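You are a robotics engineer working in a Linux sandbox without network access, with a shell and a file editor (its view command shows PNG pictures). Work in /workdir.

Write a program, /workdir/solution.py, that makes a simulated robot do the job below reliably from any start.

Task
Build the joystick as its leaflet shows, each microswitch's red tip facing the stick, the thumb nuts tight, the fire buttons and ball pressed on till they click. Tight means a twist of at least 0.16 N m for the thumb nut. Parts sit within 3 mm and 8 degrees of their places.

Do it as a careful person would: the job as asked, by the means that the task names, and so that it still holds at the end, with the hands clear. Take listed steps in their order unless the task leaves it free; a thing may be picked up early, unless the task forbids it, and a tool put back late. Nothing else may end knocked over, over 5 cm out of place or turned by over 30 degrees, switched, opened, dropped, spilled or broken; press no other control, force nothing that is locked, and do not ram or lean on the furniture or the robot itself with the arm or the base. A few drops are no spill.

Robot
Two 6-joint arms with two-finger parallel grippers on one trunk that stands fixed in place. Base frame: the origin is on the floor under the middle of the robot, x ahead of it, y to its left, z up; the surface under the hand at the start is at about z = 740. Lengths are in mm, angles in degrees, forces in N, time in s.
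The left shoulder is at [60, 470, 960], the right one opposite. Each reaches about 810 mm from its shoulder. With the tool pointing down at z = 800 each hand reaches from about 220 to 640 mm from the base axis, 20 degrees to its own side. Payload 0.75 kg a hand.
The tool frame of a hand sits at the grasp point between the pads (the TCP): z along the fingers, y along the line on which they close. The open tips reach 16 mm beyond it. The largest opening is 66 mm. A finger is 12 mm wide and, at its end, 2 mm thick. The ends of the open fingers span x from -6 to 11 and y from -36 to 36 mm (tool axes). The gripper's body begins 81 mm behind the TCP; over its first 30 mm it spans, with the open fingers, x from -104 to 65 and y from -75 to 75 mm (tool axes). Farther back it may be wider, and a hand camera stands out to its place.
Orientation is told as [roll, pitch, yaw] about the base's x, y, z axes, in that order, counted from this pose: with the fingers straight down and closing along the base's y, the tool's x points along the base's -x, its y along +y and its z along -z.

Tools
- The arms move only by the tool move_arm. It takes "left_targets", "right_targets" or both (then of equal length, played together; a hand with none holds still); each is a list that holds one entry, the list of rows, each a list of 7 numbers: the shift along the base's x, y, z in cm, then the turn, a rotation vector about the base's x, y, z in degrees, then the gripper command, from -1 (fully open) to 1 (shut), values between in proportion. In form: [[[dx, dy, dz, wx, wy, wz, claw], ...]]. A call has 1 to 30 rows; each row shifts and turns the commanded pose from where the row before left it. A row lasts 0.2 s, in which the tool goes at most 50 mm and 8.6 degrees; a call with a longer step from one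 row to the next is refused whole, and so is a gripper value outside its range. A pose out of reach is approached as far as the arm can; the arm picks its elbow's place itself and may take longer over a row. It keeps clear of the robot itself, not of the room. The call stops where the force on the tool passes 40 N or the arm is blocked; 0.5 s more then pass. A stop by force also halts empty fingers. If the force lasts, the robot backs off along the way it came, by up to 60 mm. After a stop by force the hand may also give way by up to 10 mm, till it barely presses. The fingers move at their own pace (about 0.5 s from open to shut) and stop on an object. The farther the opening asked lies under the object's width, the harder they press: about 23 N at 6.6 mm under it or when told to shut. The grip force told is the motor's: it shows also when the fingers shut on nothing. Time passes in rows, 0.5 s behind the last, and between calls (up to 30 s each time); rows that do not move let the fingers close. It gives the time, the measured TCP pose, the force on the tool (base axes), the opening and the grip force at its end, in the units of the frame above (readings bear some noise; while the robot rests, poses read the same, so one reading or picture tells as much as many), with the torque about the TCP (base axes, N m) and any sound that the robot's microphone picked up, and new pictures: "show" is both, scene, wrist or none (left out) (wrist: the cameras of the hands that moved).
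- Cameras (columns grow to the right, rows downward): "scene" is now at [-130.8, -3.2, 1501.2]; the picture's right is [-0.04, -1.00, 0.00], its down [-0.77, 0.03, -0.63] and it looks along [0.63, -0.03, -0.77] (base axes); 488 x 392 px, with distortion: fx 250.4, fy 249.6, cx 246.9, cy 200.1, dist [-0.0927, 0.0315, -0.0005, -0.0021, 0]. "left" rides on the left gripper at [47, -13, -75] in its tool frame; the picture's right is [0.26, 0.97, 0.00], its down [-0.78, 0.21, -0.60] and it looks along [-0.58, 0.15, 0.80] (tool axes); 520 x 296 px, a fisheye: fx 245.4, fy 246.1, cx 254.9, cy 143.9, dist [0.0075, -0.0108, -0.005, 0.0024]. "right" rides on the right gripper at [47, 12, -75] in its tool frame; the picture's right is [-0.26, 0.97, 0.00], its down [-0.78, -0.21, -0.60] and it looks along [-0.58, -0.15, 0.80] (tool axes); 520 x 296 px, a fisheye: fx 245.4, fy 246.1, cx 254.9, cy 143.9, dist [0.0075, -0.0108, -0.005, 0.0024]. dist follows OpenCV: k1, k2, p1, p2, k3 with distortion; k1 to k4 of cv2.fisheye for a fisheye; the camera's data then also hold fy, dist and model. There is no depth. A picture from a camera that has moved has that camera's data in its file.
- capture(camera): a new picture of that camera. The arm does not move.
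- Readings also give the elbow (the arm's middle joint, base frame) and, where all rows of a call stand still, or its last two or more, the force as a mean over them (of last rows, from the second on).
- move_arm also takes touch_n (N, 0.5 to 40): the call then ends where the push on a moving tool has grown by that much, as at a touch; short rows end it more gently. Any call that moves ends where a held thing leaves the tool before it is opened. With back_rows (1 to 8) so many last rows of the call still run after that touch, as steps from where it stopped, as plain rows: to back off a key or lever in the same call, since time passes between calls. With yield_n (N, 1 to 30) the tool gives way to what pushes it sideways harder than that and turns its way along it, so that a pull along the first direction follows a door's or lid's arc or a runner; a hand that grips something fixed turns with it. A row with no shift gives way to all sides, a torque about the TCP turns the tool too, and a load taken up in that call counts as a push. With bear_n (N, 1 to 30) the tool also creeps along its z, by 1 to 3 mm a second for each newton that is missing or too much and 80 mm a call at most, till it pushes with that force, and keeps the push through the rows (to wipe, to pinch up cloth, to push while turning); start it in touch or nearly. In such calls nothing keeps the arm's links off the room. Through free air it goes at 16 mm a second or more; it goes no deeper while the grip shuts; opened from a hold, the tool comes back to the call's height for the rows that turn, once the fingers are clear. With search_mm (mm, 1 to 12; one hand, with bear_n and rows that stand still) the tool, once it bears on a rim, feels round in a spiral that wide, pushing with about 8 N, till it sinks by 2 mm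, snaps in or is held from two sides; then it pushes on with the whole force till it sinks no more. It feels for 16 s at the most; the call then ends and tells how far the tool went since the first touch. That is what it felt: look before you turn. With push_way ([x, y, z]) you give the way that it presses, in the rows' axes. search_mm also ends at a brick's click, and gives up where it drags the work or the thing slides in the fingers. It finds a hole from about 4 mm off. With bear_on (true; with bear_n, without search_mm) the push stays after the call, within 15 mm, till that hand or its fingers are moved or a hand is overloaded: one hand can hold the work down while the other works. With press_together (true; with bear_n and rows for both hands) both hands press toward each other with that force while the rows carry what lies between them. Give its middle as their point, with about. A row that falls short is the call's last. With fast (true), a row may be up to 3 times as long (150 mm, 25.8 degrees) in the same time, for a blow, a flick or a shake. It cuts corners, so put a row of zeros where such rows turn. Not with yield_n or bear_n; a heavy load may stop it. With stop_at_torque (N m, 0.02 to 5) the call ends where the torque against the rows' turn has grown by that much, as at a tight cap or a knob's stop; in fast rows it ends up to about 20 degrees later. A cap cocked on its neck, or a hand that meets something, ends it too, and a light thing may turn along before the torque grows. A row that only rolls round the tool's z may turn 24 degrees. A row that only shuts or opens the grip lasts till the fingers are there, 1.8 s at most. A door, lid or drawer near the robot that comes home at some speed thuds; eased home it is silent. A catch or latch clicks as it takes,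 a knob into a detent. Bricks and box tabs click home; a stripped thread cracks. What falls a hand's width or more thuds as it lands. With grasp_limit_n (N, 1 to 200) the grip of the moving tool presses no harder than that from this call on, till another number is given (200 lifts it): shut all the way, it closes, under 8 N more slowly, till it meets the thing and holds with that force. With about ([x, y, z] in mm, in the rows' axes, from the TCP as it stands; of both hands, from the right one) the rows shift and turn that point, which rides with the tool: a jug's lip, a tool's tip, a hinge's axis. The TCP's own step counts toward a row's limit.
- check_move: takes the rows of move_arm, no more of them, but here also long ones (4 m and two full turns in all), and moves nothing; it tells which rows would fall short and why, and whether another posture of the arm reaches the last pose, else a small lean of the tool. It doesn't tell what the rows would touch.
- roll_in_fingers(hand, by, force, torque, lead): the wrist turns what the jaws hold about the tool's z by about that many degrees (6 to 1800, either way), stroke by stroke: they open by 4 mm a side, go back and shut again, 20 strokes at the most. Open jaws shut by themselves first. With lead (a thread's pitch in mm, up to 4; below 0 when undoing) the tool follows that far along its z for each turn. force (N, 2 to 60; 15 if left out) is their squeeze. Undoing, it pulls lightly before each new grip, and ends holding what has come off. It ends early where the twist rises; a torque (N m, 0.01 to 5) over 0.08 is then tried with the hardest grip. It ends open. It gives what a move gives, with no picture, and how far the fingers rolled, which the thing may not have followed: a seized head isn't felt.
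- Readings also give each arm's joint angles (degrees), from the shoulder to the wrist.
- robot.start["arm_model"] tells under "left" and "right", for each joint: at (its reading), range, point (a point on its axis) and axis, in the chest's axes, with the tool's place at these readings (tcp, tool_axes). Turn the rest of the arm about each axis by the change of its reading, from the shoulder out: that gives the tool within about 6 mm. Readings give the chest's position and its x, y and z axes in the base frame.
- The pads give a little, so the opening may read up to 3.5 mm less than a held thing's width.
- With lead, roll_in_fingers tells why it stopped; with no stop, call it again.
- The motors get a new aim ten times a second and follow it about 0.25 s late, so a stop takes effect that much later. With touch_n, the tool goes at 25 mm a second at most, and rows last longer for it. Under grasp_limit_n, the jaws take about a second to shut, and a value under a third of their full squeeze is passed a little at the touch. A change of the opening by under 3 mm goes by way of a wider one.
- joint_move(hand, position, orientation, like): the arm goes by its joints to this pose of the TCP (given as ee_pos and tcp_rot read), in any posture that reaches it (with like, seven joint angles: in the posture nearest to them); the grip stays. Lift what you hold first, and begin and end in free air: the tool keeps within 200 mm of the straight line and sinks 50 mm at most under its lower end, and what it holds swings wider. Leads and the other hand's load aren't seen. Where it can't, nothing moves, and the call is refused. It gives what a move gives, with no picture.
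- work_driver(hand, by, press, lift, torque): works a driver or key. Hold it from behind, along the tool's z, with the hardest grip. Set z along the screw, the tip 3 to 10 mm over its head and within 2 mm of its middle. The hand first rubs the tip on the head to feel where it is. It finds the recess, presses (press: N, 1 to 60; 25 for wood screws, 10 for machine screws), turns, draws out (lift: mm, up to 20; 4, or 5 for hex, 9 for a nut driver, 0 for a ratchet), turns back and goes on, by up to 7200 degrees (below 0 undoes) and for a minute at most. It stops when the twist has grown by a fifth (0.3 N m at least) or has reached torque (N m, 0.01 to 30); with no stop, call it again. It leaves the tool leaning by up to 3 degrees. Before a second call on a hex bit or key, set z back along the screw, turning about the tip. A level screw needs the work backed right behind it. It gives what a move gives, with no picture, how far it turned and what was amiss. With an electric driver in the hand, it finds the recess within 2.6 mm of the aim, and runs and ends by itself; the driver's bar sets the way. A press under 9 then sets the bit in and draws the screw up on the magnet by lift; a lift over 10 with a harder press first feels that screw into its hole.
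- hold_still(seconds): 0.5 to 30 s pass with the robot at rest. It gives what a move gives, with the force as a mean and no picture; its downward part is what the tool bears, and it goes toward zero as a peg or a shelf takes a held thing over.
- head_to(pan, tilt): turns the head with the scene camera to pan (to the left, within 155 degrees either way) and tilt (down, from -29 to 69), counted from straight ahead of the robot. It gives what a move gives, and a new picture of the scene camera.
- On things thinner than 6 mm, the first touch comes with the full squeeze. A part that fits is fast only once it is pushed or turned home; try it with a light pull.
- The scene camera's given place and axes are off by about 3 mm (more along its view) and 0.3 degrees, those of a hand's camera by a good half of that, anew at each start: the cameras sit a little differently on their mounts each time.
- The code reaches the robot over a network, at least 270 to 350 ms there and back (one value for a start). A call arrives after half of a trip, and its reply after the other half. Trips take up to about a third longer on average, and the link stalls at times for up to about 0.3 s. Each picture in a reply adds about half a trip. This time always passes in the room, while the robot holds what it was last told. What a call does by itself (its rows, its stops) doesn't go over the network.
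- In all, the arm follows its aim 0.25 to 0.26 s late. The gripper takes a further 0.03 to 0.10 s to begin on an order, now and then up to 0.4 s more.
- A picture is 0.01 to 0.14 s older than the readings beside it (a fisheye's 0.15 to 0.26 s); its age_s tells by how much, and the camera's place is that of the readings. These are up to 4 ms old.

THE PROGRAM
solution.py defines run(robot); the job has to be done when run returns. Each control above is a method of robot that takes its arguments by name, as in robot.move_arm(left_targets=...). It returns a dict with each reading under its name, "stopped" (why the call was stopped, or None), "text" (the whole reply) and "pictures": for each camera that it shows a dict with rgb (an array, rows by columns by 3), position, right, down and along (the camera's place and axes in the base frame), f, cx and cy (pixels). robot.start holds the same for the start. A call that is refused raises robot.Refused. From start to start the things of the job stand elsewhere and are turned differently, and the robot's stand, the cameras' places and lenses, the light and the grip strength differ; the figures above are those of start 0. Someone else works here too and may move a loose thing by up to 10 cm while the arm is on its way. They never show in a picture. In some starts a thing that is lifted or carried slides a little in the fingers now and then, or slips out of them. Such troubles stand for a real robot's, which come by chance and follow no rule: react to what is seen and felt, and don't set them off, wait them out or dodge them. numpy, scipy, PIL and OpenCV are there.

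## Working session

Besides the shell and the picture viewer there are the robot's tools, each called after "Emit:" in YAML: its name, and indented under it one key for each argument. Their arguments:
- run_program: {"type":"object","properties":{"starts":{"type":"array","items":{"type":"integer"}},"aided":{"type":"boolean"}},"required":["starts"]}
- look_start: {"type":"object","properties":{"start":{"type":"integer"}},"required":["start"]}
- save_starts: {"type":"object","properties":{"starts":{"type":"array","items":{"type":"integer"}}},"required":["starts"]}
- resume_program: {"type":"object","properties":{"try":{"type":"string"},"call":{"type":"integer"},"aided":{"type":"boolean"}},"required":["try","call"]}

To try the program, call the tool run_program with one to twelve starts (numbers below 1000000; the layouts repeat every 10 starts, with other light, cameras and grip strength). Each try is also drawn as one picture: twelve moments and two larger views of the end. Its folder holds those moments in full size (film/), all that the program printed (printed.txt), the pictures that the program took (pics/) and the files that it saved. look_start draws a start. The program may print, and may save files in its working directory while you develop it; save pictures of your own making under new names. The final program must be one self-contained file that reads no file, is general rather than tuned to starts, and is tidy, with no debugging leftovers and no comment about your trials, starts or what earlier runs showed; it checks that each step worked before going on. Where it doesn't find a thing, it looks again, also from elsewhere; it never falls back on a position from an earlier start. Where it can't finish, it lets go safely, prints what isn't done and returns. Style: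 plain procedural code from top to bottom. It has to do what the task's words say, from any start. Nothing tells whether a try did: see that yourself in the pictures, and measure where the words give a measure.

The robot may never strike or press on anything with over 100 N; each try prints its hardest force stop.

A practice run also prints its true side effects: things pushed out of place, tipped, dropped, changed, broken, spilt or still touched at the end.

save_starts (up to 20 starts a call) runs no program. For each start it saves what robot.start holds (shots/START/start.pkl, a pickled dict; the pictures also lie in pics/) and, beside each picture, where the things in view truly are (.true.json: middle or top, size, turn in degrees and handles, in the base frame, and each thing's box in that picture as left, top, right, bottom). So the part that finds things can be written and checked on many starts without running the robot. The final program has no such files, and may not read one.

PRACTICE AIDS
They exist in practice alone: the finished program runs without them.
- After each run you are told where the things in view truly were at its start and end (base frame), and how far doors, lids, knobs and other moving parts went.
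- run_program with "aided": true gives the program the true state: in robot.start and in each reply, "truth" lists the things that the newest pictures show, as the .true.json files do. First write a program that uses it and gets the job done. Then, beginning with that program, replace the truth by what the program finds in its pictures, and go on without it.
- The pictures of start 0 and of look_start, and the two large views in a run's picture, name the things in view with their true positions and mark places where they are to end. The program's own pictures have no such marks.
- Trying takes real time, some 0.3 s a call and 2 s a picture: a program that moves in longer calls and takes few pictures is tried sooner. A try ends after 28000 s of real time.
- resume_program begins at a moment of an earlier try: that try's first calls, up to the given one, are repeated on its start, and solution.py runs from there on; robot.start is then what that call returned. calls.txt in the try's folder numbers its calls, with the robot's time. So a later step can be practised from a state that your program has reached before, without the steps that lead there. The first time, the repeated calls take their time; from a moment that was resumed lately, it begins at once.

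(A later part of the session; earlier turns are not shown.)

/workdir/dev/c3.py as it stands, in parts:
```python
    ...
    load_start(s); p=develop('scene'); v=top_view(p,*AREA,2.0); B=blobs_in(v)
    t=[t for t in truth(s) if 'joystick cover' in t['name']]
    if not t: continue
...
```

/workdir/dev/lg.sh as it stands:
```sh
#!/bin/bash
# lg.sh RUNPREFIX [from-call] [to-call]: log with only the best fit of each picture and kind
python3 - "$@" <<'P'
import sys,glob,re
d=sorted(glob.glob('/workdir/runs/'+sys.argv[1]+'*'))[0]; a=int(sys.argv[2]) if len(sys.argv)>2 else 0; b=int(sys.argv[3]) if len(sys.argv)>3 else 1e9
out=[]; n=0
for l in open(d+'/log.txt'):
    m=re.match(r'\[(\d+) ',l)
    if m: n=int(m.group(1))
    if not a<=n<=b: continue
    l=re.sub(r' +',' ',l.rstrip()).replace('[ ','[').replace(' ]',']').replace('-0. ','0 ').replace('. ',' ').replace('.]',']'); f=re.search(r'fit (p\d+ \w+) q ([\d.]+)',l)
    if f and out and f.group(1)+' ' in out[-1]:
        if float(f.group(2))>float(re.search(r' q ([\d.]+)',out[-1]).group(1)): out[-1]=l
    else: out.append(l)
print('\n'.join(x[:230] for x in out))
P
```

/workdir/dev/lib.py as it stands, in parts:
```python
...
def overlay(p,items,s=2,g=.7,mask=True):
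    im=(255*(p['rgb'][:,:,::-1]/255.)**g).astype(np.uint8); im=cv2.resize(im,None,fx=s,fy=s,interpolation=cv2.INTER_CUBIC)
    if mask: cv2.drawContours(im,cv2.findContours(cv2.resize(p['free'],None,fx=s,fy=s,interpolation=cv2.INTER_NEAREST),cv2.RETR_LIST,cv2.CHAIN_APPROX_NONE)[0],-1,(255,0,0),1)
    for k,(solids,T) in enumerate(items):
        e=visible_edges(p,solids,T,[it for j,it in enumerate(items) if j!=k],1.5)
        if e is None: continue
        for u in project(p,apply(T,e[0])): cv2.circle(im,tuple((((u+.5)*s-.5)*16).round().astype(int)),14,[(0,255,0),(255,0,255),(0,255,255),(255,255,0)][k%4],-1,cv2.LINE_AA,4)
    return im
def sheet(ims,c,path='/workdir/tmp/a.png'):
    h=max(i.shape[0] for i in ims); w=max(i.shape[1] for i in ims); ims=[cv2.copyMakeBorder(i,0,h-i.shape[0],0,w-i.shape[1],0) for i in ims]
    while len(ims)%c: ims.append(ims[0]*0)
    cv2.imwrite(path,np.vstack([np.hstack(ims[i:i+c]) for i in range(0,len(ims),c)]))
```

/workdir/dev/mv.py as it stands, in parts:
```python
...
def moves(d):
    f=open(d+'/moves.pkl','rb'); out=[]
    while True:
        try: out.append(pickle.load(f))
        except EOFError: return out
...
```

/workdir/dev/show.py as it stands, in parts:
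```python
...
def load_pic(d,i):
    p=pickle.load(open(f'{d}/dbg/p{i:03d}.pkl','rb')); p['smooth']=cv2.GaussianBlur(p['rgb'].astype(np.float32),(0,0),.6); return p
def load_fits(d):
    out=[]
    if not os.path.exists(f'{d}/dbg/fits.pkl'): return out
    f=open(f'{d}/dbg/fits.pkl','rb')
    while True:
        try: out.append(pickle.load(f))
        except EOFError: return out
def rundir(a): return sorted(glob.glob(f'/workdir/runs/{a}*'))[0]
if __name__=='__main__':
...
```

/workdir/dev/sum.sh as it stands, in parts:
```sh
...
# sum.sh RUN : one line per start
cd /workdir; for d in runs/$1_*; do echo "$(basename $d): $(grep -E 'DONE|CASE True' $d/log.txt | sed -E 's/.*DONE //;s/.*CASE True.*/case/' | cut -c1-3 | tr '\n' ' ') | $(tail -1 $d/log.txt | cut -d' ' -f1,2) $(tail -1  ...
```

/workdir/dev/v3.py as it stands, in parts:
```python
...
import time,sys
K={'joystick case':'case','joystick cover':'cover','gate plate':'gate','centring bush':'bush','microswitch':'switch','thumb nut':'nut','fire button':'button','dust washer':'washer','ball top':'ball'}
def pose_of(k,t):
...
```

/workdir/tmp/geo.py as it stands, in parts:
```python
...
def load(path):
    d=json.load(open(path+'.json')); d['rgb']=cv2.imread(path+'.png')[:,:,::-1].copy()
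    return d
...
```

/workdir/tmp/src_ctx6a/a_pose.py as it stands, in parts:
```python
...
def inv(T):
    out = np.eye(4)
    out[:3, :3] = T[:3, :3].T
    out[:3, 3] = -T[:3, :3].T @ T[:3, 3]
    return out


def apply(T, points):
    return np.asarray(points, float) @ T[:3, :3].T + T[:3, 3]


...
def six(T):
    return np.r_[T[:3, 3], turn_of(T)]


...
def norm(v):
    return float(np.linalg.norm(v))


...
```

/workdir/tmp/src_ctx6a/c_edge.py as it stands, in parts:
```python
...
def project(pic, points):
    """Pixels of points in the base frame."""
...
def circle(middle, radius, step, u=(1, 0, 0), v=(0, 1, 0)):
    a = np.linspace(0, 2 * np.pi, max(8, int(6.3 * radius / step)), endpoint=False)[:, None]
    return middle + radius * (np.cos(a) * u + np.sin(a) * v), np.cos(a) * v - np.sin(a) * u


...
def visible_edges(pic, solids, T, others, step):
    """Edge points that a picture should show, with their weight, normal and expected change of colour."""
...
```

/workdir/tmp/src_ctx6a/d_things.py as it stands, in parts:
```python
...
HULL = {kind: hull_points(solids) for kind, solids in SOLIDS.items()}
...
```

View /workdir/tmp/a.png

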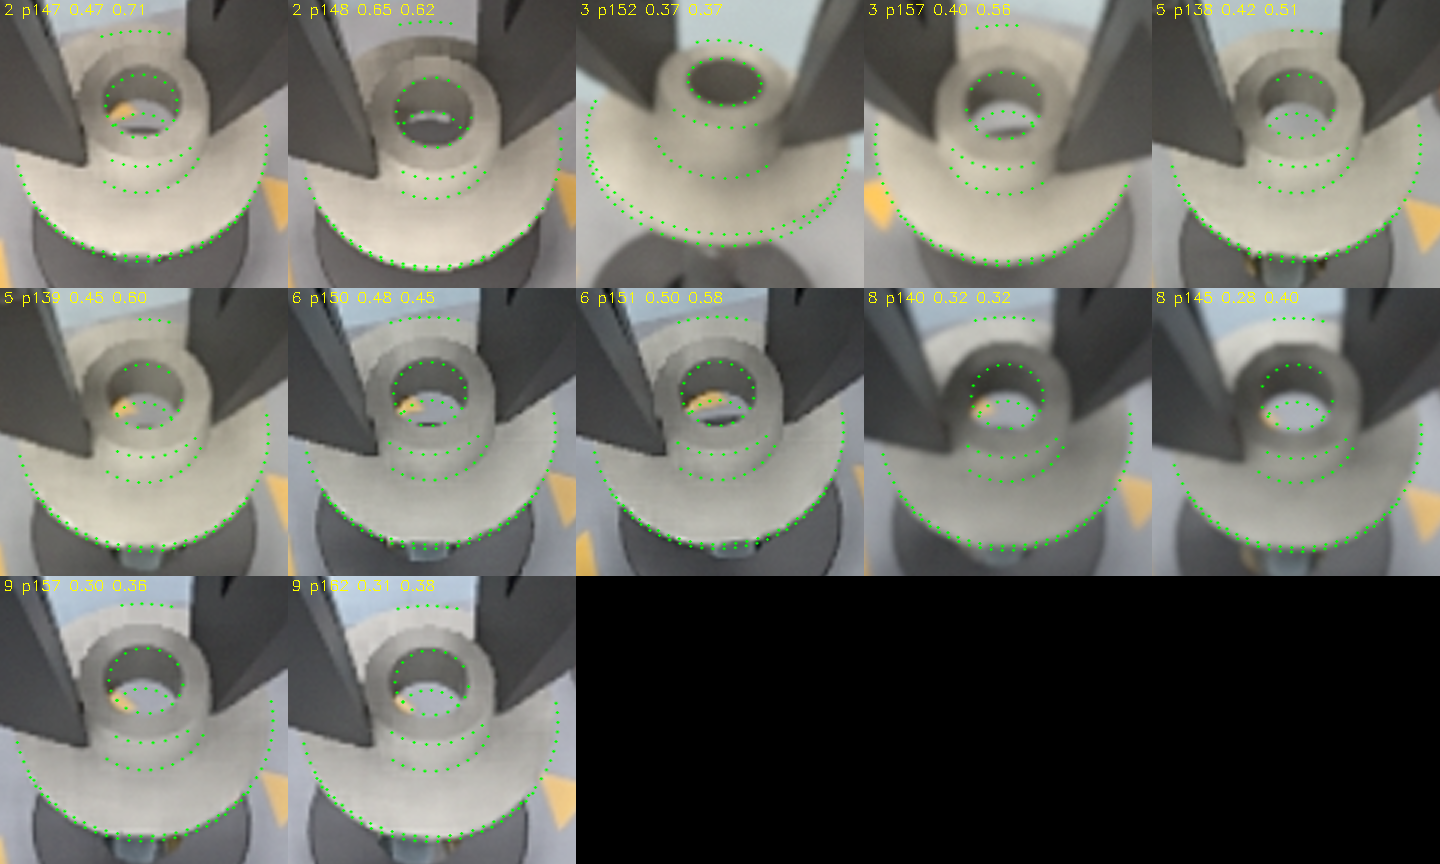

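```bash
cd /workdir/dev; cat > heldstat.py <<'P'
from show import *
NAME=dict(bush='bush',switch='microswitch',shaft='shaft',gate='gate',cover='joystick cover',nut='nut',button='button',washer='washer',ball='ball')
MID=dict(bush=(0,0,6),switch=(-1,4,5),shaft=(0,0,40),gate=(0,0,3),cover=(18,0,7),nut=(0,0,7.4),button=(0,0,14.4),washer=(0,0,5.5),ball=(0,0,16))
rows={}
for d in sorted(sum([glob.glob('/workdir/runs/'+a+'*') for a in sys.argv[1:]],[])):
    F=load_fits(d)
    for a,b in zip(F,F[1:]):
        if len(a['a'])==3 and len(b['a'])==3 and a['id']==b['id'] and a['kind']==b['kind'] and a['kind'] in NAME and a['doubt'][2]==0.4:
            p=pickle.load(open(f"{d}/dbg/p{a['id']:03d}.pkl",'rb')); k=a['kind']; c=apply(a['guess'],MID[k])
            ts=sorted([t for t in p['truth'] or [] if NAME[k] in t['name']],key=lambda t:norm(t['centre']-c))
            rows.setdefault(k,[]).append((d.split('/')[-1].replace('_start','.'),a['id'],a['q'],b['q'],six(inv(a['guess'])@a['T']),six(inv(a['guess'])@b['T']),ts[0]['centre']-c if ts else None,ts[0]['tilt'] if ts else -1))
np.set_printoptions(precision=1)
for k,r in rows.items():
    print(k,len(r),'q1',np.percentile([x[2] for x in r],[0,10,50,100]).round(2).tolist(),'max',np.percentile([max(x[2:4]) for x in r],[0,10,50,100]).round(2).tolist())
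    for x in r:
        if k!='washer' and (x[3]>x[2]+.12 or x[7]>3): print('   ',x[0],x[1],'%.2f %.2f'%x[2:4],*x[4:])
P
python3 heldstat.py 037 | sed -E 's/ +/ /g' | head -60
```

```text
bush 17 q1 [0.67, 0.7, 0.78, 0.91] max [0.73, 0.74, 0.8, 0.91]
 037.0 35 0.70 0.85 [ 0.1 0.6 0.5 0.2 0.1 -0. ] [-1.1 0. 3.5 -0.1 0.9 -0. ] [-0.1 1. 2.5] 0
switch 55 q1 [0.42, 0.52, 0.65, 0.96] max [0.46, 0.56, 0.68, 0.96]
 037.5 57 0.77 0.90 [-0.5 0.4 0.2 -0.2 0.2 0. ] [-0.1 -0.1 2. -0.1 0.4 0.2] [-0.3 0.4 1.1] 0
 037.6 64 0.72 0.88 [ 0.8 -0.4 0.4 -0.3 0.1 2.2] [ 0.8 0.1 1.9 -0.5 -0.4 3.2] [-4. 0.9 1.6] 0
 037.8 55 0.48 0.65 [-0.6 -0.1 -0. -0.1 0.3 -0.6] [-0.3 -0.2 0. -0.7 -0.1 -0.1] [ 2.4 3.2 -0.6] 1
 037.9 75 0.49 0.62 [ 0.4 -0.9 -0.3 -0.1 -0.1 0.2] [ 0.1 0.5 -2.9 1.8 -1. -1.1] [ 1.5 1.6 -3.9] 2
 037.9 82 0.72 0.91 [-0.1 -0.2 -0.4 -0. 0.1 0.5] [ 0.1 -1.2 -2.5 -0.6 0.6 0. ] [ 0.3 1. -2.5] 1
shaft 20 q1 [0.46, 0.5, 0.8, 0.98] max [0.56, 0.63, 0.87, 0.98]
 037.3 73 0.46 0.78 [-0.7 0.1 0.2 -0.4 -0.1 -0. ] [-2. -0.5 6.4 -0.3 -0.4 -0. ] [ 0.8 4.5 -0.3] 0
 037.3 76 0.82 0.90 [-2.1 0.4 0.2 0.8 0.4 -0. ] [-4. -0.2 2.1 -0.5 4.6 -0. ] [ 0.5 4. -5.1] 4
 037.3 77 0.78 0.88 [-3.5 0.5 0.1 1.1 0.9 0. ] [-6.4 -0.1 2.3 -0.2 8. 0. ] [ 0.3 3.7 -4.5] 6
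 037.3 78 0.82 0.93 [-3.1 0.8 0.1 1.3 0.9 -0. ] [-5.4 0.3 1.8 0.2 6.6 0. ] [ 1.3 3.7 -4.2] 4
 037.3 80 0.80 0.87 [-3.9 0.6 0.4 1.2 0.9 -0. ] [-5.9 0.1 2.8 0.3 5.6 0. ] [ 0.2 3.6 -4.9] 6
 037.3 81 0.80 0.87 [-4.4 0.6 0.3 1.4 0.7 -0. ] [-7.8 -0.3 3.3 -0.5 8.5 0.1] [ 0.6 4.3 -5.1] 7
 037.6 78 0.50 0.63 [-1.8 -0.5 0. 0.1 -0.1 0.1] [ 0.8 -0.3 1.5 0.9 -8.8 0.1] [-5.3 -0.5 -0.2] 1
 037.6 79 0.56 0.55 [ 0. 0. 0. 0.1 -0. 0. ] [ 0.1 0. 0.3 0.1 -0.7 0. ] [-9.7 -3.7 -2.1] 9
gate 13 q1 [0.82, 0.84, 0.87, 0.91] max [0.84, 0.84, 0.88, 0.91]
cover 12 q1 [0.3, 0.6, 0.65, 0.73] max [0.61, 0.61, 0.66, 0.73]
 037.6 99 0.30 0.61 [-0.1 0.9 -1.9 2.2 0.6 0.3] [-0.5 -0.6 -3.6 1.1 0.2 -6.4] [-6.5 0.6 -4.9] 0
nut 27 q1 [0.83, 0.87, 0.89, 0.98] max [0.83, 0.89, 0.91, 0.98]
button 26 q1 [0.2, 0.5, 0.62, 0.97] max [0.43, 0.56, 0.63, 0.97]
 037.3 140 0.75 0.94 [ 0.1 -0.1 0.2 -0.1 -0.3 -0. ] [ 1.7 -1. -0.1 -2.3 -4.5 0. ] [ 1.3 2.2 -0.7] 1
 037.3 145 0.20 0.43 [-0.3 -2.7 -0. -0. 0.1 -0. ] [-3. -1.2 -7.9 2.1 12.1 0. ] [-2.8 3.3 2. ] 1
 037.3 146 0.26 0.57 [-0.1 2.1 0. -0.2 -0. 0.1] [ -2.6 1.4 8.2 -1.1 -11.7 -0.2] [-4.7 5.7 9.6] 11
washer 18 q1 [0.27, 0.3, 0.41, 0.65] max [0.32, 0.34, 0.49, 0.71]
ball 10 q1 [0.9, 0.94, 0.97, 1.0] max [0.94, 0.95, 0.99, 1.0]
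```

```bash
cd /workdir/dev; cat > held2.py <<'P'
"""held2.py KIND w RUN:id ... : tight (green) and loose (magenta) fits"""
from show import *
kind=sys.argv[1]; w=int(sys.argv[2]); ims=[]; s=max(1,180//w)
for a in sys.argv[3:]:
    r,i=a.split(':'); i=int(i); d=rundir(r.replace('.','_start')); p=load_pic(d,i); fs=[f for f in load_fits(d) if f['id']==i and f['kind']==kind]
    u=project(p,apply(fs[0]['T'],HULL[kind].mean(0))).round().astype(int)
    im=(255*(p['rgb'][:,:,::-1]/255.)**.7).astype(np.uint8); im=cv2.resize(im,None,fx=s,fy=s,interpolation=cv2.INTER_CUBIC)
    for f,c in zip(fs,[(0,255,0),(255,0,255),(0,255,255)]):
        e=visible_edges(p,f['solids'],f['T'],[],1.5)
        if e:
            for x in project(p,apply(f['T'],e[0])): cv2.circle(im,tuple((((x+.5)*s-.5)*16).round().astype(int)),12,c,-1,cv2.LINE_AA,4)
    im=cv2.copyMakeBorder(im,500,500,500,500,0)[500+(u[1]-w)*s:500+(u[1]+w)*s,500+(u[0]-w)*s:500+(u[0]+w)*s][::-1,::-1].copy()
    cv2.putText(im,a+' '+' '.join('%.2f'%f['q'] for f in fs),(3,14),0,.5,(0,255,255),1); ims.append(im)
sheet(ims,min(4,len(ims)))
P
python3 held2.py shaft 60 037.3:73 037.3:74 037.3:76 037.3:81 037.6:78 037.6:79 037.6:80 037.2:80 2>&1 | tail -1 || true; python3 held2.py shaft 60 037.3:73 037.3:74 037.3:76 037.3:81 037.6:78 037.6:79 037.6:80; cd ..; for s in 3 6; do awk '/put_shaft/,/DONE shaft|TROUBLE/' runs/037_start$s/log.txt | sed -E 's/ +/ /g' | grep -E "ENTER|IN |FITTED|TAMP|rub|TROUBLE| at |lined" | cut -c1-170 | head -24; done
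```

```text
IndexError: list index out of range
[286 689] ENTER shaft left [-18. 0. 9. 0. 0.] err [ 0.8 -0.2 38.5] in hand [ 6.3 -0.5 59.1] q [-65. -35. 53. -0. 72. 23.]
[291 697] lined [ 2.5 1. 16.4] 3
[292 699] at [-0.4 0. 10.4] F [-4. 8. 3.]
[292 699] rub 1.20
[293 705] at [-1.1 0.3 5.7] F [ 0. -2. 2.]
[294 707] at [-0.8 0.5 5.7] F [-2. 7. 9.]
[295 708] at [0.3 0.8 5.4] F [ 0. -2. 10.]
[295 708] rub 1.20
[296 715] at [0.8 0.8 5.4] F [-3. 9. 4.]
[297 716] at [2.6 1. 5.2] F [ 3. -8. 13.]
[298 717] at [3. 1. 5.1] F [ 5. -14. 12.]
[298 717] rub 1.20
[299 724] at [ 0.3 -0.1 5. ] F [-7. 14. 3.]
[300 725] at [0.8 0.2 4.8] F [ 3. -9. 12.]
[301 726] at [2.3 0.5 4.8] F [ 5. -11. 13.]
[301 726] rub 1.20
[302 733] at [1.6 0. 4.8] F [ 5. -11. 8.]
[306 739] lined [ 1.9 0.6 15.8] 2
[307 741] at [-0.7 -0.2 10.2] F [-5. 12. 0.]
[307 741] rub 1.60
[308 747] at [-1.3 -0.8 5.3] F [ 0. -0. 2.]
[309 749] at [0.8 0.2 4.8] F [-5. 11. 7.]
[310 750] at [1. 0.4 4.7] F [-1. 0. 10.]
[310 750] rub 1.60
[262 681] ENTER shaft left [-18. 0. 9. 0. -60.] err [-2.7 2.6 31.2] in hand [44.8 -0.8 52.9] q [-53. -32. 55. -40. 76. 109.]
[267 688] lined [ 1.5 0.9 18.1] 3
[268 690] at [ 0.2 -0.3 10.6] F [-4. 4. 5.]
[268 690] rub 1.20
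[269 697] at [ 2.1 -0.1 10.5] F [1. 1. 5.]
[269 697] rub 1.20
[270 703] at [ 1.8 -0.7 10.4] F [-7. 9. 4.]
[276 712] lined [ 2.5 1.6 19.1] 2
[277 714] at [-0.3 0.2 10.9] F [-1. 4. 4.]
[277 714] rub 1.60
[278 721] at [-2.3 0.2 6.8] F [-5. 8. 1.]
[279 722] at [-0.1 1.4 6.5] F [-6. 11. 5.]
[280 723] at [-0.2 1.2 4.5] F [-4. 11. 7.]
[281 725] at [0.8 0.3 3.7] F [-8. 15. 9.]
[282 726] at [0.9 0.5 3.5] F [ 2. 0. 10.]
[282 726] rub 1.60
[283 732] at [-0. -0. 2.8] F [ 1. -2. 4.]
[284 734] at [0. 0.1 2.4] F [-1. 4. 8.]
[285 735] at [0.2 0.2 2.3] F [-2. 4. 7.]
[285 735] IN [0.2 0.2 2.3]
[290 742] FITTED shaft [-1. 0.6 0.5 1. -0.9 -0. ] true [ 0. 0. 39.] yaw -58 tilt 0 case [268.0, -40.0] -90.00
```

View /workdir/tmp/a.png

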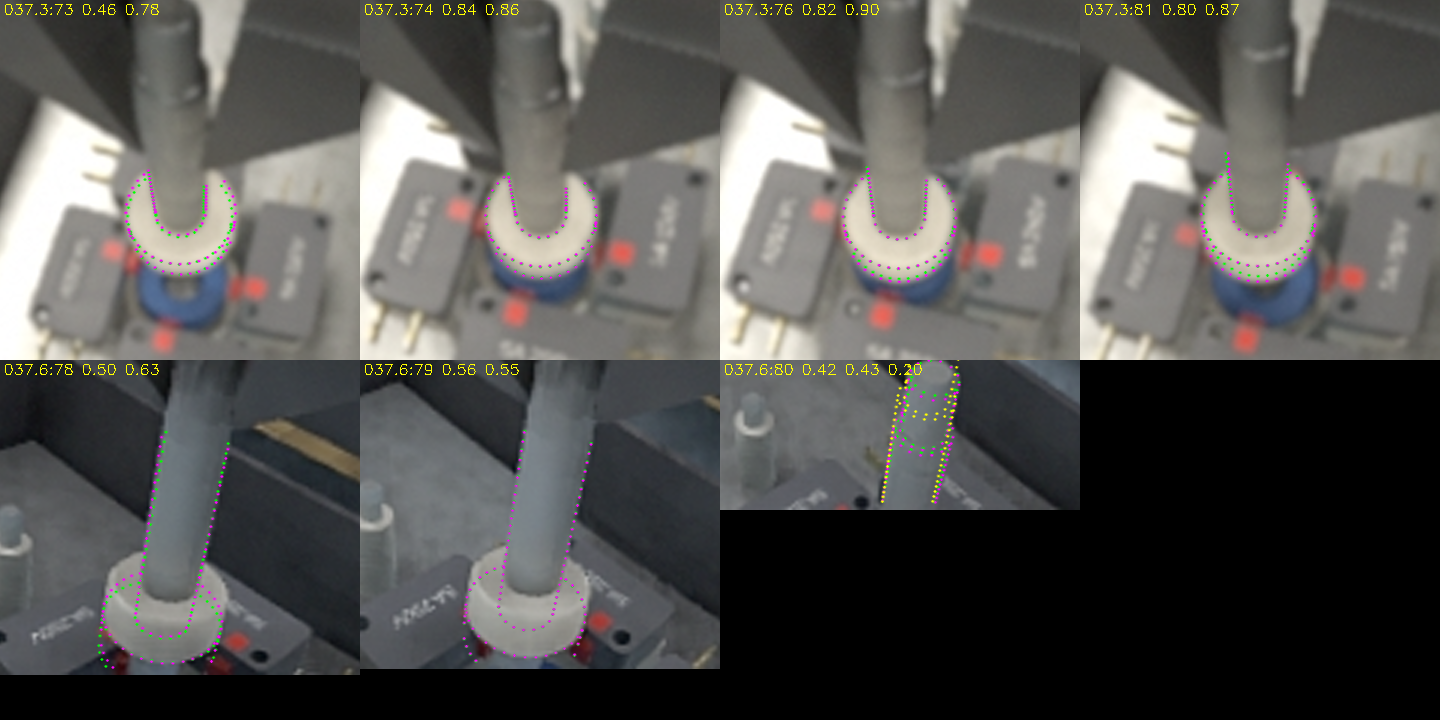

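```bash
cd /workdir/dev; cat > picks.py <<'P'
"""picks.py KIND RUN: the last look before each pick, with error against truth"""
from show import *
NAME=dict(bush='bush',switch='microswitch',shaft='shaft',gate='gate',cover='joystick cover',nut='nut',button='button',washer='washer',ball='ball',case='joystick case')
MID=dict(bush=(0,0,6),switch=(-1,4,5),shaft=(0,0,40),gate=(0,0,3),cover=(18,0,7),nut=(0,0,7.4),button=(0,0,14.4),washer=(0,0,5.5),ball=(0,0,16))
kind=sys.argv[1]; ims=[]
for d in sorted(glob.glob('/workdir/runs/'+sys.argv[2]+'*')):
    F=[f for f in load_fits(d) if f['kind']==kind and tuple(f['doubt'])==(4,4,.4,.3,.3,4)]
    for i in sorted({f['id'] for f in F}):
        f=max([f for f in F if f['id']==i],key=lambda f:f['q']); p=load_pic(d,i); c=apply(f['T'],MID[kind])
        ts=sorted([t for t in p['truth'] or [] if NAME[kind] in t['name']],key=lambda t:norm(t['centre']-c))
        print(d[-1],i,'%.2f'%f['q'],c,ts[0]['centre']-c if ts else None)
        im=overlay(p,[(f['solids'],f['T'])],1.4,mask=False)[:330,140:600][::-1,::-1].copy(); cv2.putText(im,'%s p%d %.2f'%(d[-1],i,f['q']),(3,14),0,.5,(0,255,255),1); ims.append(im)
sheet(ims[:9],3)
P
python3 picks.py shaft 037
```

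```text
2 73 0.57 [648.25 257.93 788.08] [-0.25 -5.93 -0.08]
3 72 0.58 [538.18 185.78 788.  ] [-2.18  5.22  0.  ]
5 66 0.55 [651.11 287.52 788.09] [-0.11  2.48 -0.09]
6 75 0.51 [669.07 125.12 789.87] [-2.07 -2.12 -1.87]
8 69 0.66 [642.41 337.48 788.94] [-2.41  8.52 -0.94]
9 87 0.69 [584.55 219.83 788.16] [-1.55  0.17 -0.16]
```

View /workdir/tmp/a.png

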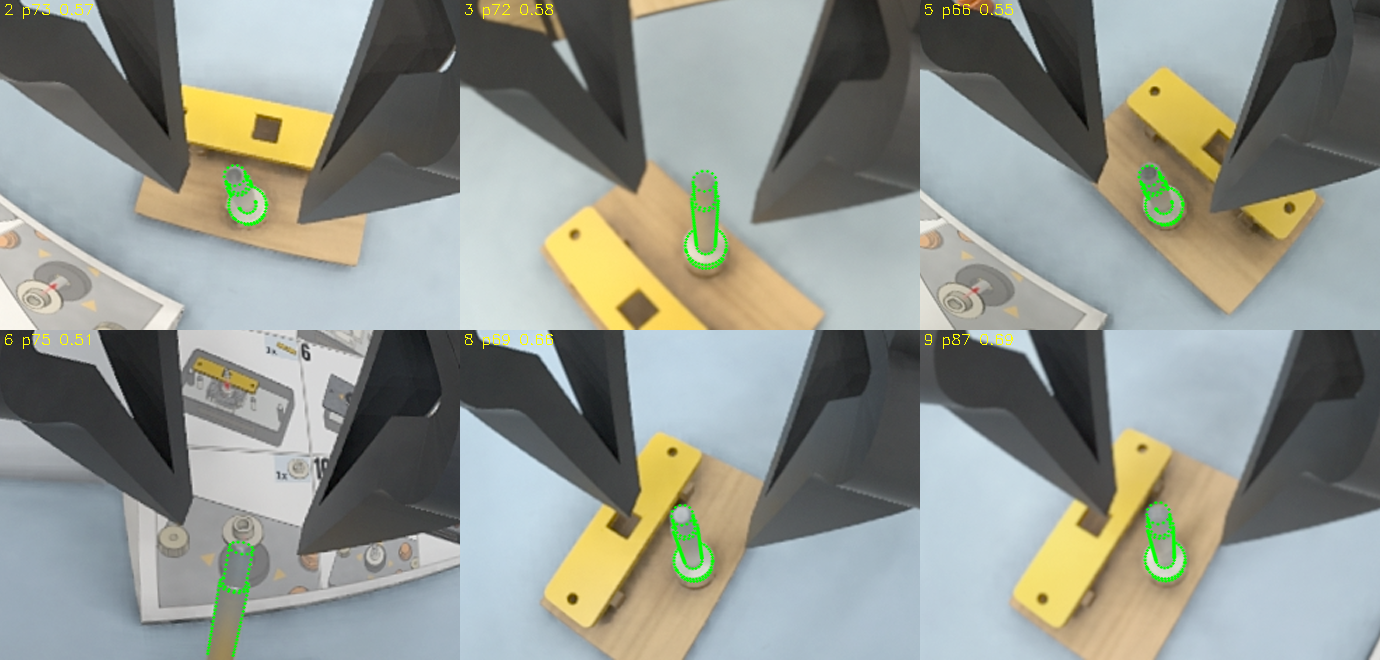

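```bash
cd /workdir/dev; cat shape.py | head -40; timeout 500 python3 shape.py washer 037_start2 037_start3 037_start5 037_start6 037_start8 037_start9 2>&1 | tail -12
```

```text
"""shape.py KIND RUN[:ids]... : joint fit of a kind's dimensions and the poses in saved pictures"""
from show import *
import copy
def gather(kind,specs,minq=.5):
    out=[]
    for spec in specs:
        r,_,ids=spec.partition(':'); ids=[int(i) for i in ids.split(',')] if ids else None
        for d in sorted(glob.glob(f'/workdir/runs/{r}*')):
            best={}
            for f in load_fits(d):
                if f['kind']==kind and (ids is None or f['id'] in ids) and f['q']>max(minq,best.get(f['id'],{'q':0})['q']): best[f['id']]=f
            for i,f in best.items():
                p=load_pic(d,i); held=bool(p['held']) and p['held']['kind']==kind
                out.append(dict(p=p,T=f['guess'].copy() if not held else f['T'].copy(),G=f['guess'],held=held,name=d.split('/')[-1]+':%d'%i,others=f['a'][1] if len(f['a'])>1 else ()))
                if not held: out[-1]['T']=f['T'].copy()
    return out
def derivs(S,P):
    cols=[];names=[]
    for i,s in enumerate(S):
        if not s['weight']: continue
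        d=P[:,:2]-s['at']; inz=(P[:,2]>s['z'][0]-1e-6)&(P[:,2]<s['z'][1]+1e-6); on=np.zeros(len(P),bool)
        if s['form']=='globe':
            cols.append(unit(P-s['middle'])); names.append((i,'half',None)); continue
        for key in ('half','hole'):
            if s[key] is None: continue
            if s['form']=='rod':
                m=inz&(np.abs(np.linalg.norm(d,axis=1)-s[key])<1e-5); on|=m; cols.append(np.c_[unit(d),0*d[:,0]]*m[:,None]); names.append((i,key,None))
            else:
                for ax in (0,1):
                    m=inz&(np.abs(np.abs(d[:,ax])-s[key][ax])<1e-5)&(np.abs(d[:,1-ax])<s[key][1-ax]+1e-5); on|=m
                    cols.append(np.eye(3)[ax]*(np.sign(d[:,ax])*m)[:,None]); names.append((i,key,ax))
        for k in (0,1): cols.append(UP*(on&(np.abs(P[:,2]-s['z'][k])<1e-6))[:,None]); names.append((i,'z',k))
        if np.any(s['at']) and len(S)<12:
            for ax in (0,1): cols.append(np.eye(3)[ax]*on[:,None]); names.append((i,'at',ax))
    return cols,names
def refine(S,V,rounds=5,sd=.5,zsd=.7):
    S=copy.deepcopy(S); tot=None
    for it in range(rounds):
        A=[];b=[]; n=len(V); qs=[]
        for vi,v in enumerate(V):
037_start8:153 False [ 0.76 -0.18 -0.06 -0.01  0.01  0.05]
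037_start8:154 False [ 0.93 -0.44 -0.44  0.08 -0.06  0.06]
037_start9:155 False [-0.21  0.51 -0.42  0.14 -0.21  0.16]
037_start9:156 False [ 0.32 -0.17 -0.76  0.01  0.25  0.12]
037_start9:160 False [ 0.42  0.29 -0.23  0.12  0.06  0.1 ]
037_start9:161 False [ 0.07 -0.02 -0.18 -0.02  0.16  0.04]
037_start9:165 False [-0.07  0.27 -0.09  0.13 -0.12  0.05]
037_start9:166 False [ 0.15  0.01 -0.2  -0.01  0.33  0.04]
037_start9:170 False [ 0.62  0.39 -0.45  0.05 -0.07  0.14]
037_start9:171 False [ 0.52 -0.45 -0.25 -0.04  0.24  0.05]
037_start9:173 True [-0.13  0.08 -0.68 -0.02  0.83  0.05]
037_start9:174 False [-0.45  1.66 -1.37 -0.13 -0.12  0.11]
```

```bash
cd /workdir; grep -h FITTED runs/037_*/log.txt | sed -E 's/ +/ /g;s/\[ /[/g;s/ \]/]/g;s/ case \[.*//' | cut -d' ' -f4- | sort -s -k1,1 | awk '{c[$1]++; if ($1!="bush" && c[$1]<=7) print}' | cut -c1-110; grep -c TAMP runs/037_*/log.txt | tr '\n' ' '; for s in 2 3 5 6 8 9; do echo; grep -E " roll 6| roll [0-9.]+ None|DONE nut" runs/037_start$s/log.txt | awk '{printf "%s ", ($3=="DONE"?"|\n":$5)}'; done
```

```text
ball [-0.2 -0.2 0.5 0. -0.1 -0.] true [0. -1. 15.] yaw -171 tilt 0
ball [-0.2 0.1 0.6 -0. -0.1 -0.] true [0.1 0.1 15.] yaw 106 tilt 0
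ball [-0.6 -0.2 0.9 0.1 -0.1 -0.] true [-270. 600. 15.] yaw -6 tilt 0
ball [-0.1 0. 0.4 -0. -0. 0.] true [0.5 1. 15.] yaw 55 tilt 0
ball [-0.5 0.5 1.3 -0.1 -0.1 -0.] true [1.3 1.4 15.] yaw -158 tilt 0
button [0.1 -0.1 -1.4 -0.4 0.6 0.] true [0. 0. 14.5] yaw -129 tilt 0
button [0.2 -0.2 -1.3 -0.9 0.2 0.] true [0. 0. 14.5] yaw -106 tilt 0
button [0. 0. -0.8 0.1 0.2 0.] true [-0.6 0.9 14.5] yaw -66 tilt 0
button [0.1 0. -1.6 0.1 1.1 0.] true [-0.3 0.6 14.5] yaw 134 tilt 0
button [0.4 -0. -2.4 0.2 0.8 0.] true [-0.4 1. 14.5] yaw -8 tilt 0
button [0. -0. -2.2 -0.5 0.4 0.] true [0.3 -0.3 14.5] yaw 12 tilt 0
button [0.2 0.1 -2.5 0.1 1.6 0.] true [-0.3 0.5 14.5] yaw -79 tilt 0
cover [-0. 0. -0. 0.3 0. -0.] true [18. 1. 7.] yaw 0 tilt 0
cover [0. -0. 0.2 -0.4 0.1 0.] true [17. 0. 7.] yaw 0 tilt 0
cover [0. -0. 0. -0. -0. -0.] true [17. 0.2 7.] yaw 1 tilt 0
cover [-0.1 0.2 0.2 0.4 0.1 -0.1] true [18. 0. 7.] yaw 0 tilt 0
cover [-0. -0. 0. -0.1 0. -0.] true [17. 0.2 7.] yaw 0 tilt 0
cover [0. 0. 0.1 -0.1 0.1 -0.] true [16.9 -0.9 7.] yaw 0 tilt 0
gate [0.6 0. -0.9 -0. 0.4 0.] true [0. 0.3 3.] yaw -180 tilt 0
gate [-0.4 0. 0.5 -0.9 -0.2 0.] true [0. 0.6 3.] yaw 0 tilt 0
gate [0.1 -0.1 -0.7 -0.5 -0.3 -0.] true [-0.4 -0.2 3.] yaw 0 tilt 0
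gate [0.1 0.1 -0.8 0.1 0. -0.2] true [-0. 0. 3.] yaw -180 tilt 0
gate [-0.2 0.1 -0.2 0.3 -0.4 -0.] true [0.5 0.2 3.] yaw 0 tilt 0
gate [-0.4 0.1 -0.2 -0.2 -0.1 0.5] true [-0. -0.1 3.] yaw -180 tilt 0
nut [0.8 -0. -3.5 -0.4 1.4 0.] true [-0.5 0.2 7.] yaw -40 tilt 0
nut [0.9 -0.2 -2.1 -0.3 0.7 0.] true [0. -0. 7.] yaw 133 tilt 0
nut [1.1 0.1 -3.4 0.5 1.3 0.] true [-0.3 -0.1 7.] yaw -161 tilt 0
nut [0.4 -0.2 -1.7 0.2 1. -0.] true [-0.8 0.5 7.] yaw 142 tilt 0
nut [0.7 -0.1 -2. 0.1 0.4 0.] true [-0.2 -0.4 7.] yaw -34 tilt 0
nut [1. 0.1 -3.3 0.3 1.3 0.] true [-0.4 -0.4 7.] yaw -25 tilt 0
nut [0.7 -0.2 -1.6 -0.2 1. 0.] true [-1.1 -0. 7.] yaw 143 tilt 0
shaft [0.4 1.6 -0.1 1.1 -1.2 -0.] true [0.3 1. 39.] yaw 91 tilt 0
shaft [-0.8 -0.7 3.9 0.2 -0.7 -0.] true [-1. -0.3 39.] yaw -105 tilt 0
shaft [-0.8 -0.3 0.4 0.5 -0.1 0.] true [-0.4 -0.5 39.] yaw 61 tilt 0
shaft [-1. 0.6 0.5 1. -0.9 -0.] true [0. 0. 39.] yaw -58 tilt 0
shaft [-1.6 0.3 4. 0.5 -0.1 -0.] true [-0.6 -0.5 39.] yaw 164 tilt 0
shaft [0.6 -0.3 0.4 -0.4 -0.5 -0.] true [-0.1 0. 39.] yaw 165 tilt 0
switch [0.2 0.1 -0.1 0.2 -0.2 -0.2] true [-0.5 4. 4.9] yaw 0 tilt 0
switch [0.1 -0.1 -0. 0.1 0.1 -0.] true [-0.3 3.3 4.9] yaw 0 tilt 0
switch [0.4 0.1 -0.3 0.3 0.2 -0.4] true [-1.6 4.7 4.9] yaw 0 tilt 0
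switch [-0. -0.2 0. -0.1 0.2 0.5] true [-1. 4.7 4.9] yaw 1 tilt 0
switch [0.2 0.6 -0.5 0.1 0. -0.5] true [-1.3 4. 4.9] yaw 0 tilt 0
switch [0.1 -0.1 -0. -0.3 0.4 -0.5] true [-0.5 3.3 4.9] yaw -1 tilt 0
switch [0.3 0. -0.2 0.1 0.2 0.1] true [-1.1 3.7 4.9] yaw 0 tilt 0
washer [1.1 1. 0.4 -1.1 0.3 0.] true [1. 1. 5.] yaw 27 tilt 0
washer [0.7 -0.2 1.4 -0. -0. -0.] true [1.1 0.2 5.] yaw 18 tilt 0
washer [0.3 0.7 0.7 -1. -0.8 -0.] [([253.0, -41.0, 799.0], 70.0, 0)] []
washer [0. 0.1 0.3 -1.1 -0.1 0.] true [0.4 0.1 5.] yaw -39 tilt 0
washer [-0.2 1.6 -0.2 -0.8 -1.2 -0.] true [0.3 1.2 5.] yaw -111 tilt 0
runs/037_start0/log.txt:0 runs/037_start1/log.txt:0 runs/037_start2/log.txt:1 runs/037_start3/log.txt:1 runs/037_start4/log.txt:0 runs/037_start5/log.txt:1 runs/037_start6/log.txt:0 runs/037_start7/log.txt:0 runs/037_start8/log.txt:1 runs/037_start9/log.txt:0 
None 0.10 0.13 0.17 0.21 0.26 0.34 |
 None 0.10 0.19 0.22 0.06 0.14 0.21 0.27 |
 
None 0.07 0.15 0.15 0.18 0.26 0.24 0.23 0.23 0.24 0.10 0.16 0.26 0.00 0.09 0.32 |
 None 0.10 0.16 0.20 0.23 0.31 |
 
None 0.10 0.18 0.23 0.26 0.23 0.16 0.22 0.16 -0.01 0.22 0.24 0.24 0.08 0.19 0.17 0.15 0.15 0.27 |
 None 0.21 0.18 0.21 0.03 0.16 0.31 |
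 
None 0.06 0.10 0.19 0.25 0.28 |
 None 0.13 0.10 0.15 0.23 0.21 0.32 |
 
None 0.21 0.22 0.32 |
 None 0.18 0.28 |
 
None 0.09 0.16 0.27 |
 None 0.11 0.20 0.19 0.21 0.24 0.27 0.27 0.28 0.19 0.23 0.16 0.19 0.29 0.31 0.22 0.33 |
 
```

```bash
cd /workdir/dev; timeout 500 python3 shape.py washer 037_start2 037_start3 037_start5 037_start6 037_start8 037_start9 2>&1 | grep -v "False" | head -30; grep -h "heard" ../runs/037_*/log.txt | sed -E 's/.*heard/heard/' | sort | uniq -c; grep -h BEAR ../runs/037_*/log.txt | sed -E 's/ +/ /g' | cut -c1-100 | head -30
```

```text
39 views 8 held
round 0 q 0.77 min 0.54
round 1 q 0.81 min 0.59
round 2 q 0.79 min 0.60
round 3 q 0.81 min 0.58
round 4 q 0.80 min 0.49
0.half 17.94 (-0.06) | 0.hole 5.09 (+0.34) | 0.z0 0.86 (+0.86) | 0.z1 2.58 (+0.28) | 1.half 8.66 (-0.14) | 1.hole 4.95 (+0.20) | 1.z0 0.64 (-1.66) | 1.z1 11.81 (+0.51)
037_start9:173 True [-0.13  0.08 -0.68 -0.02  0.83  0.05]
     17 heard: snap']
[152 390] BEAR 5 [ 0.5 -0.4 9.5] [-20.7 2.1 19.5] clicks 0
[737 1806] BEAR 6 [ 2.8 3.3 12.2] [44.1 27.7 49.3] clicks 1
[117 298] BEAR 5 [ 0.6 -0.8 15.1] [-20.9 -3.4 20.2] clicks 0
[838 2050] BEAR 6 [ 1.9 5.3 14.4] [ 44.1 -28.3 50.2] clicks 1
[114 304] BEAR 5 [ 0.1 -3.6 11.2] [-17.2 -1.1 18.9] clicks 0
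[738 1814] BEAR 6 [-0.2 -3. 11.2] [44.9 27.8 50.7] clicks 1
[119 323] BEAR 5 [-3.1 7.8 9.2] [-19.5 -3.2 19.8] clicks 0
[708 1784] BEAR 6 [ 2.2 5.1 10.8] [43.9 27.5 49.4] clicks 1
```

```bash
cd /workdir; dev/lg.sh 037_start6 325 385 | cut -c1-190 | head -40; python3 - <<'P'
import pickle
f=open('/workdir/runs/037_start6/moves.pkl','rb')
import numpy as np; np.set_printoptions(suppress=True,precision=0,linewidth=200)
try:
    while True:
        m=pickle.load(f)
        if 345<=m['n']<=351: print(m['n'],m['h'],m['ok'],m['t0'],m['t'],m['q'],m['f'],m['held'])
except EOFError: pass
P
sed -n 346,352p runs/037_start6/calls.txt | cut -c1-200
```

```text
[325 829] at [0.3 -0.9 6] F [-2 4 3]
[326 830] at [0.7 -0.2 2.6] F [2 -4 4]
[327 831] at [0.7 -0.3 0.5] F [-7 15 3]
[327 831] IN [0.7 -0.3 0.5]
[330 836] CHECKPOINT home_gate_330
[332 838] fit p89 several q 0.80 [271.5 -40.9 739.9 0.6 -89] moved [0.1 -0.3 -0.1 -0.3 0.5 -0]
[332 838] fit p89 gate q 0.96 [271.4 -23.2 770.2 0.5 -89.2] moved [0.1 0.1 -0.8 0.1 0 -0.2]
[332 838] FITTED gate [0.1 0.1 -0.8 0.1 0 -0.2] true [0 0 3] yaw -180 tilt 0 case [268.0, -40.0] -90.00
[332 838] DONE gate
[332 838] CHECKPOINT done_gate_332
[332 838] SURVEY
[336 852] fit p91 cover q 0.78 [629.5 -375.2 739.3 0.2 106.6] moved [0.1 -0.4 -0.7 -0.1 0.1 1.6]
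[336 852] examine right cover [632 -376.5 740 0 180] [629.5 -375.2 740 0 106.6] [([620.0, -360.0, 747.0], 106.0, 0)]
[339 867] fit p92 several q 0.74 [271.7 -39.5 741.7 0.7 -89.1] moved [-1.4 0.3 1.7 0.3 0.6 -0.1]
[339 867] TAKE right cover cost 0.5 tilt 16 at [629.5 -375.2 740 0 106.6] q [9 -29 60 3 43 -10]
[341 875] fit p93 cover q 0.89 [629.7 -376.3 739 0.6 106.5] moved [-0.2 -0.5 -1 0.3 0.5 -0.1]
[342 876] settle [0.4 1.1 1] -> [0.4 1.1 1] 0
[343 878] settle [0.2 -0.3 0.7] -> [0.2 -0.3 0.7] 0
[345 883] taken, width 43.00 force [0.2, 0.0, -9.0]
[345 883] CHECKPOINT put_cover_345
[346 886] CALL move_arm {} stopped in row 9 (right hand): the held thing left the tool; the commanded pose is now the |
[350 911] TROUBLE the cover has slipped out of the fingers @ check_grip < look_down < put_in < build_in < persist
[350 911] SURVEY
[352 917] SURVEY
[355 925] fit p96 cover q 0.75 [629.2 -380.8 739.1 0.1 107.6] moved [0 1.4 -0.9 0 0.1 -2.4]
[355 925] examine right cover [632 -382.5 740 0 180] [629.2 -380.8 740 0 107.6] [([620.0, -366.0, 747.0], 107.0, 0)]
[358 941] fit p97 several q 0.74 [271.8 -39.6 741.8 0.7 -89.1] moved [0.1 0.1 1.8 0.3 0.7 0]
[358 941] TAKE right cover cost 0.5 tilt 16 at [629.2 -380.8 740 0 107.6] q [8 -30 61 4 43 -12]
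[360 948] fit p98 cover q 0.90 [629.2 -382 739.1 0.6 107.6] moved [-0.2 -0.3 -0.9 0.3 0.5 -0.1]
[361 949] settle [-1.2 0.1 -1.4] -> [-1.2 0.1 -1.4] 0
[363 952] settle [1.3 0.1 0.6] -> [-0.1 0.4 -0.4] 1
[365 956] taken, width 43.00 force [5.2, 0.4, -8.1]
[365 956] CHECKPOINT put_cover_365
[368 966] fit p99 cover q 0.61 [269.7 -23.1 835.4 1.4 -95.6] moved [-0.5 -0.6 -3.6 1.1 0.2 -6.4]
[368 966] ENTER cover right [-18 0 40 0 0] err [0.3 -1.4 53.4] in hand [7.5 -0.5 26.2] q [59 -40 59 14 79 -125]
[370 970] fit p100 cover q 0.64 [272.5 -20.4 797.2 1.4 -89.1] moved [0 0 0 0 0 -0]
[373 974] lined [-0.8 0.8 16.5] 3
[374 976] at [0.3 0.1 8.8] F [-2 -5 1]
[375 977] at [-1.1 0.6 5.4] F [2 1 3]
[376 979] at [-1.4 0.9 -0.2] F [1 2 6]
345 right True 880.0 883.0 [  8. -31.  59.   3.  49. -12.] [0.2, 0.0, -9.0] cover
346 right False 883.0 885.6 [  8. -38.  56.   3.  58. -11.] [3.0, -0.3, 5.0] cover
350 right True 885.6 910.7 [  59.  -39.   57.   15.   83. -127.] [0.7, -0.1, 4.9] cover
351 right True 910.7 917.4 [  -6. -101.  126.    1.   67.   -7.] [10.4, -0.8, -0.3] None
346 885.6 s move_arm
347 892.8 s move_arm
348 899.6 s move_arm
349 906.4 s move_arm
350 910.7 s move_arm
351 917.4 s move_arm
352 917.6 s capture
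```

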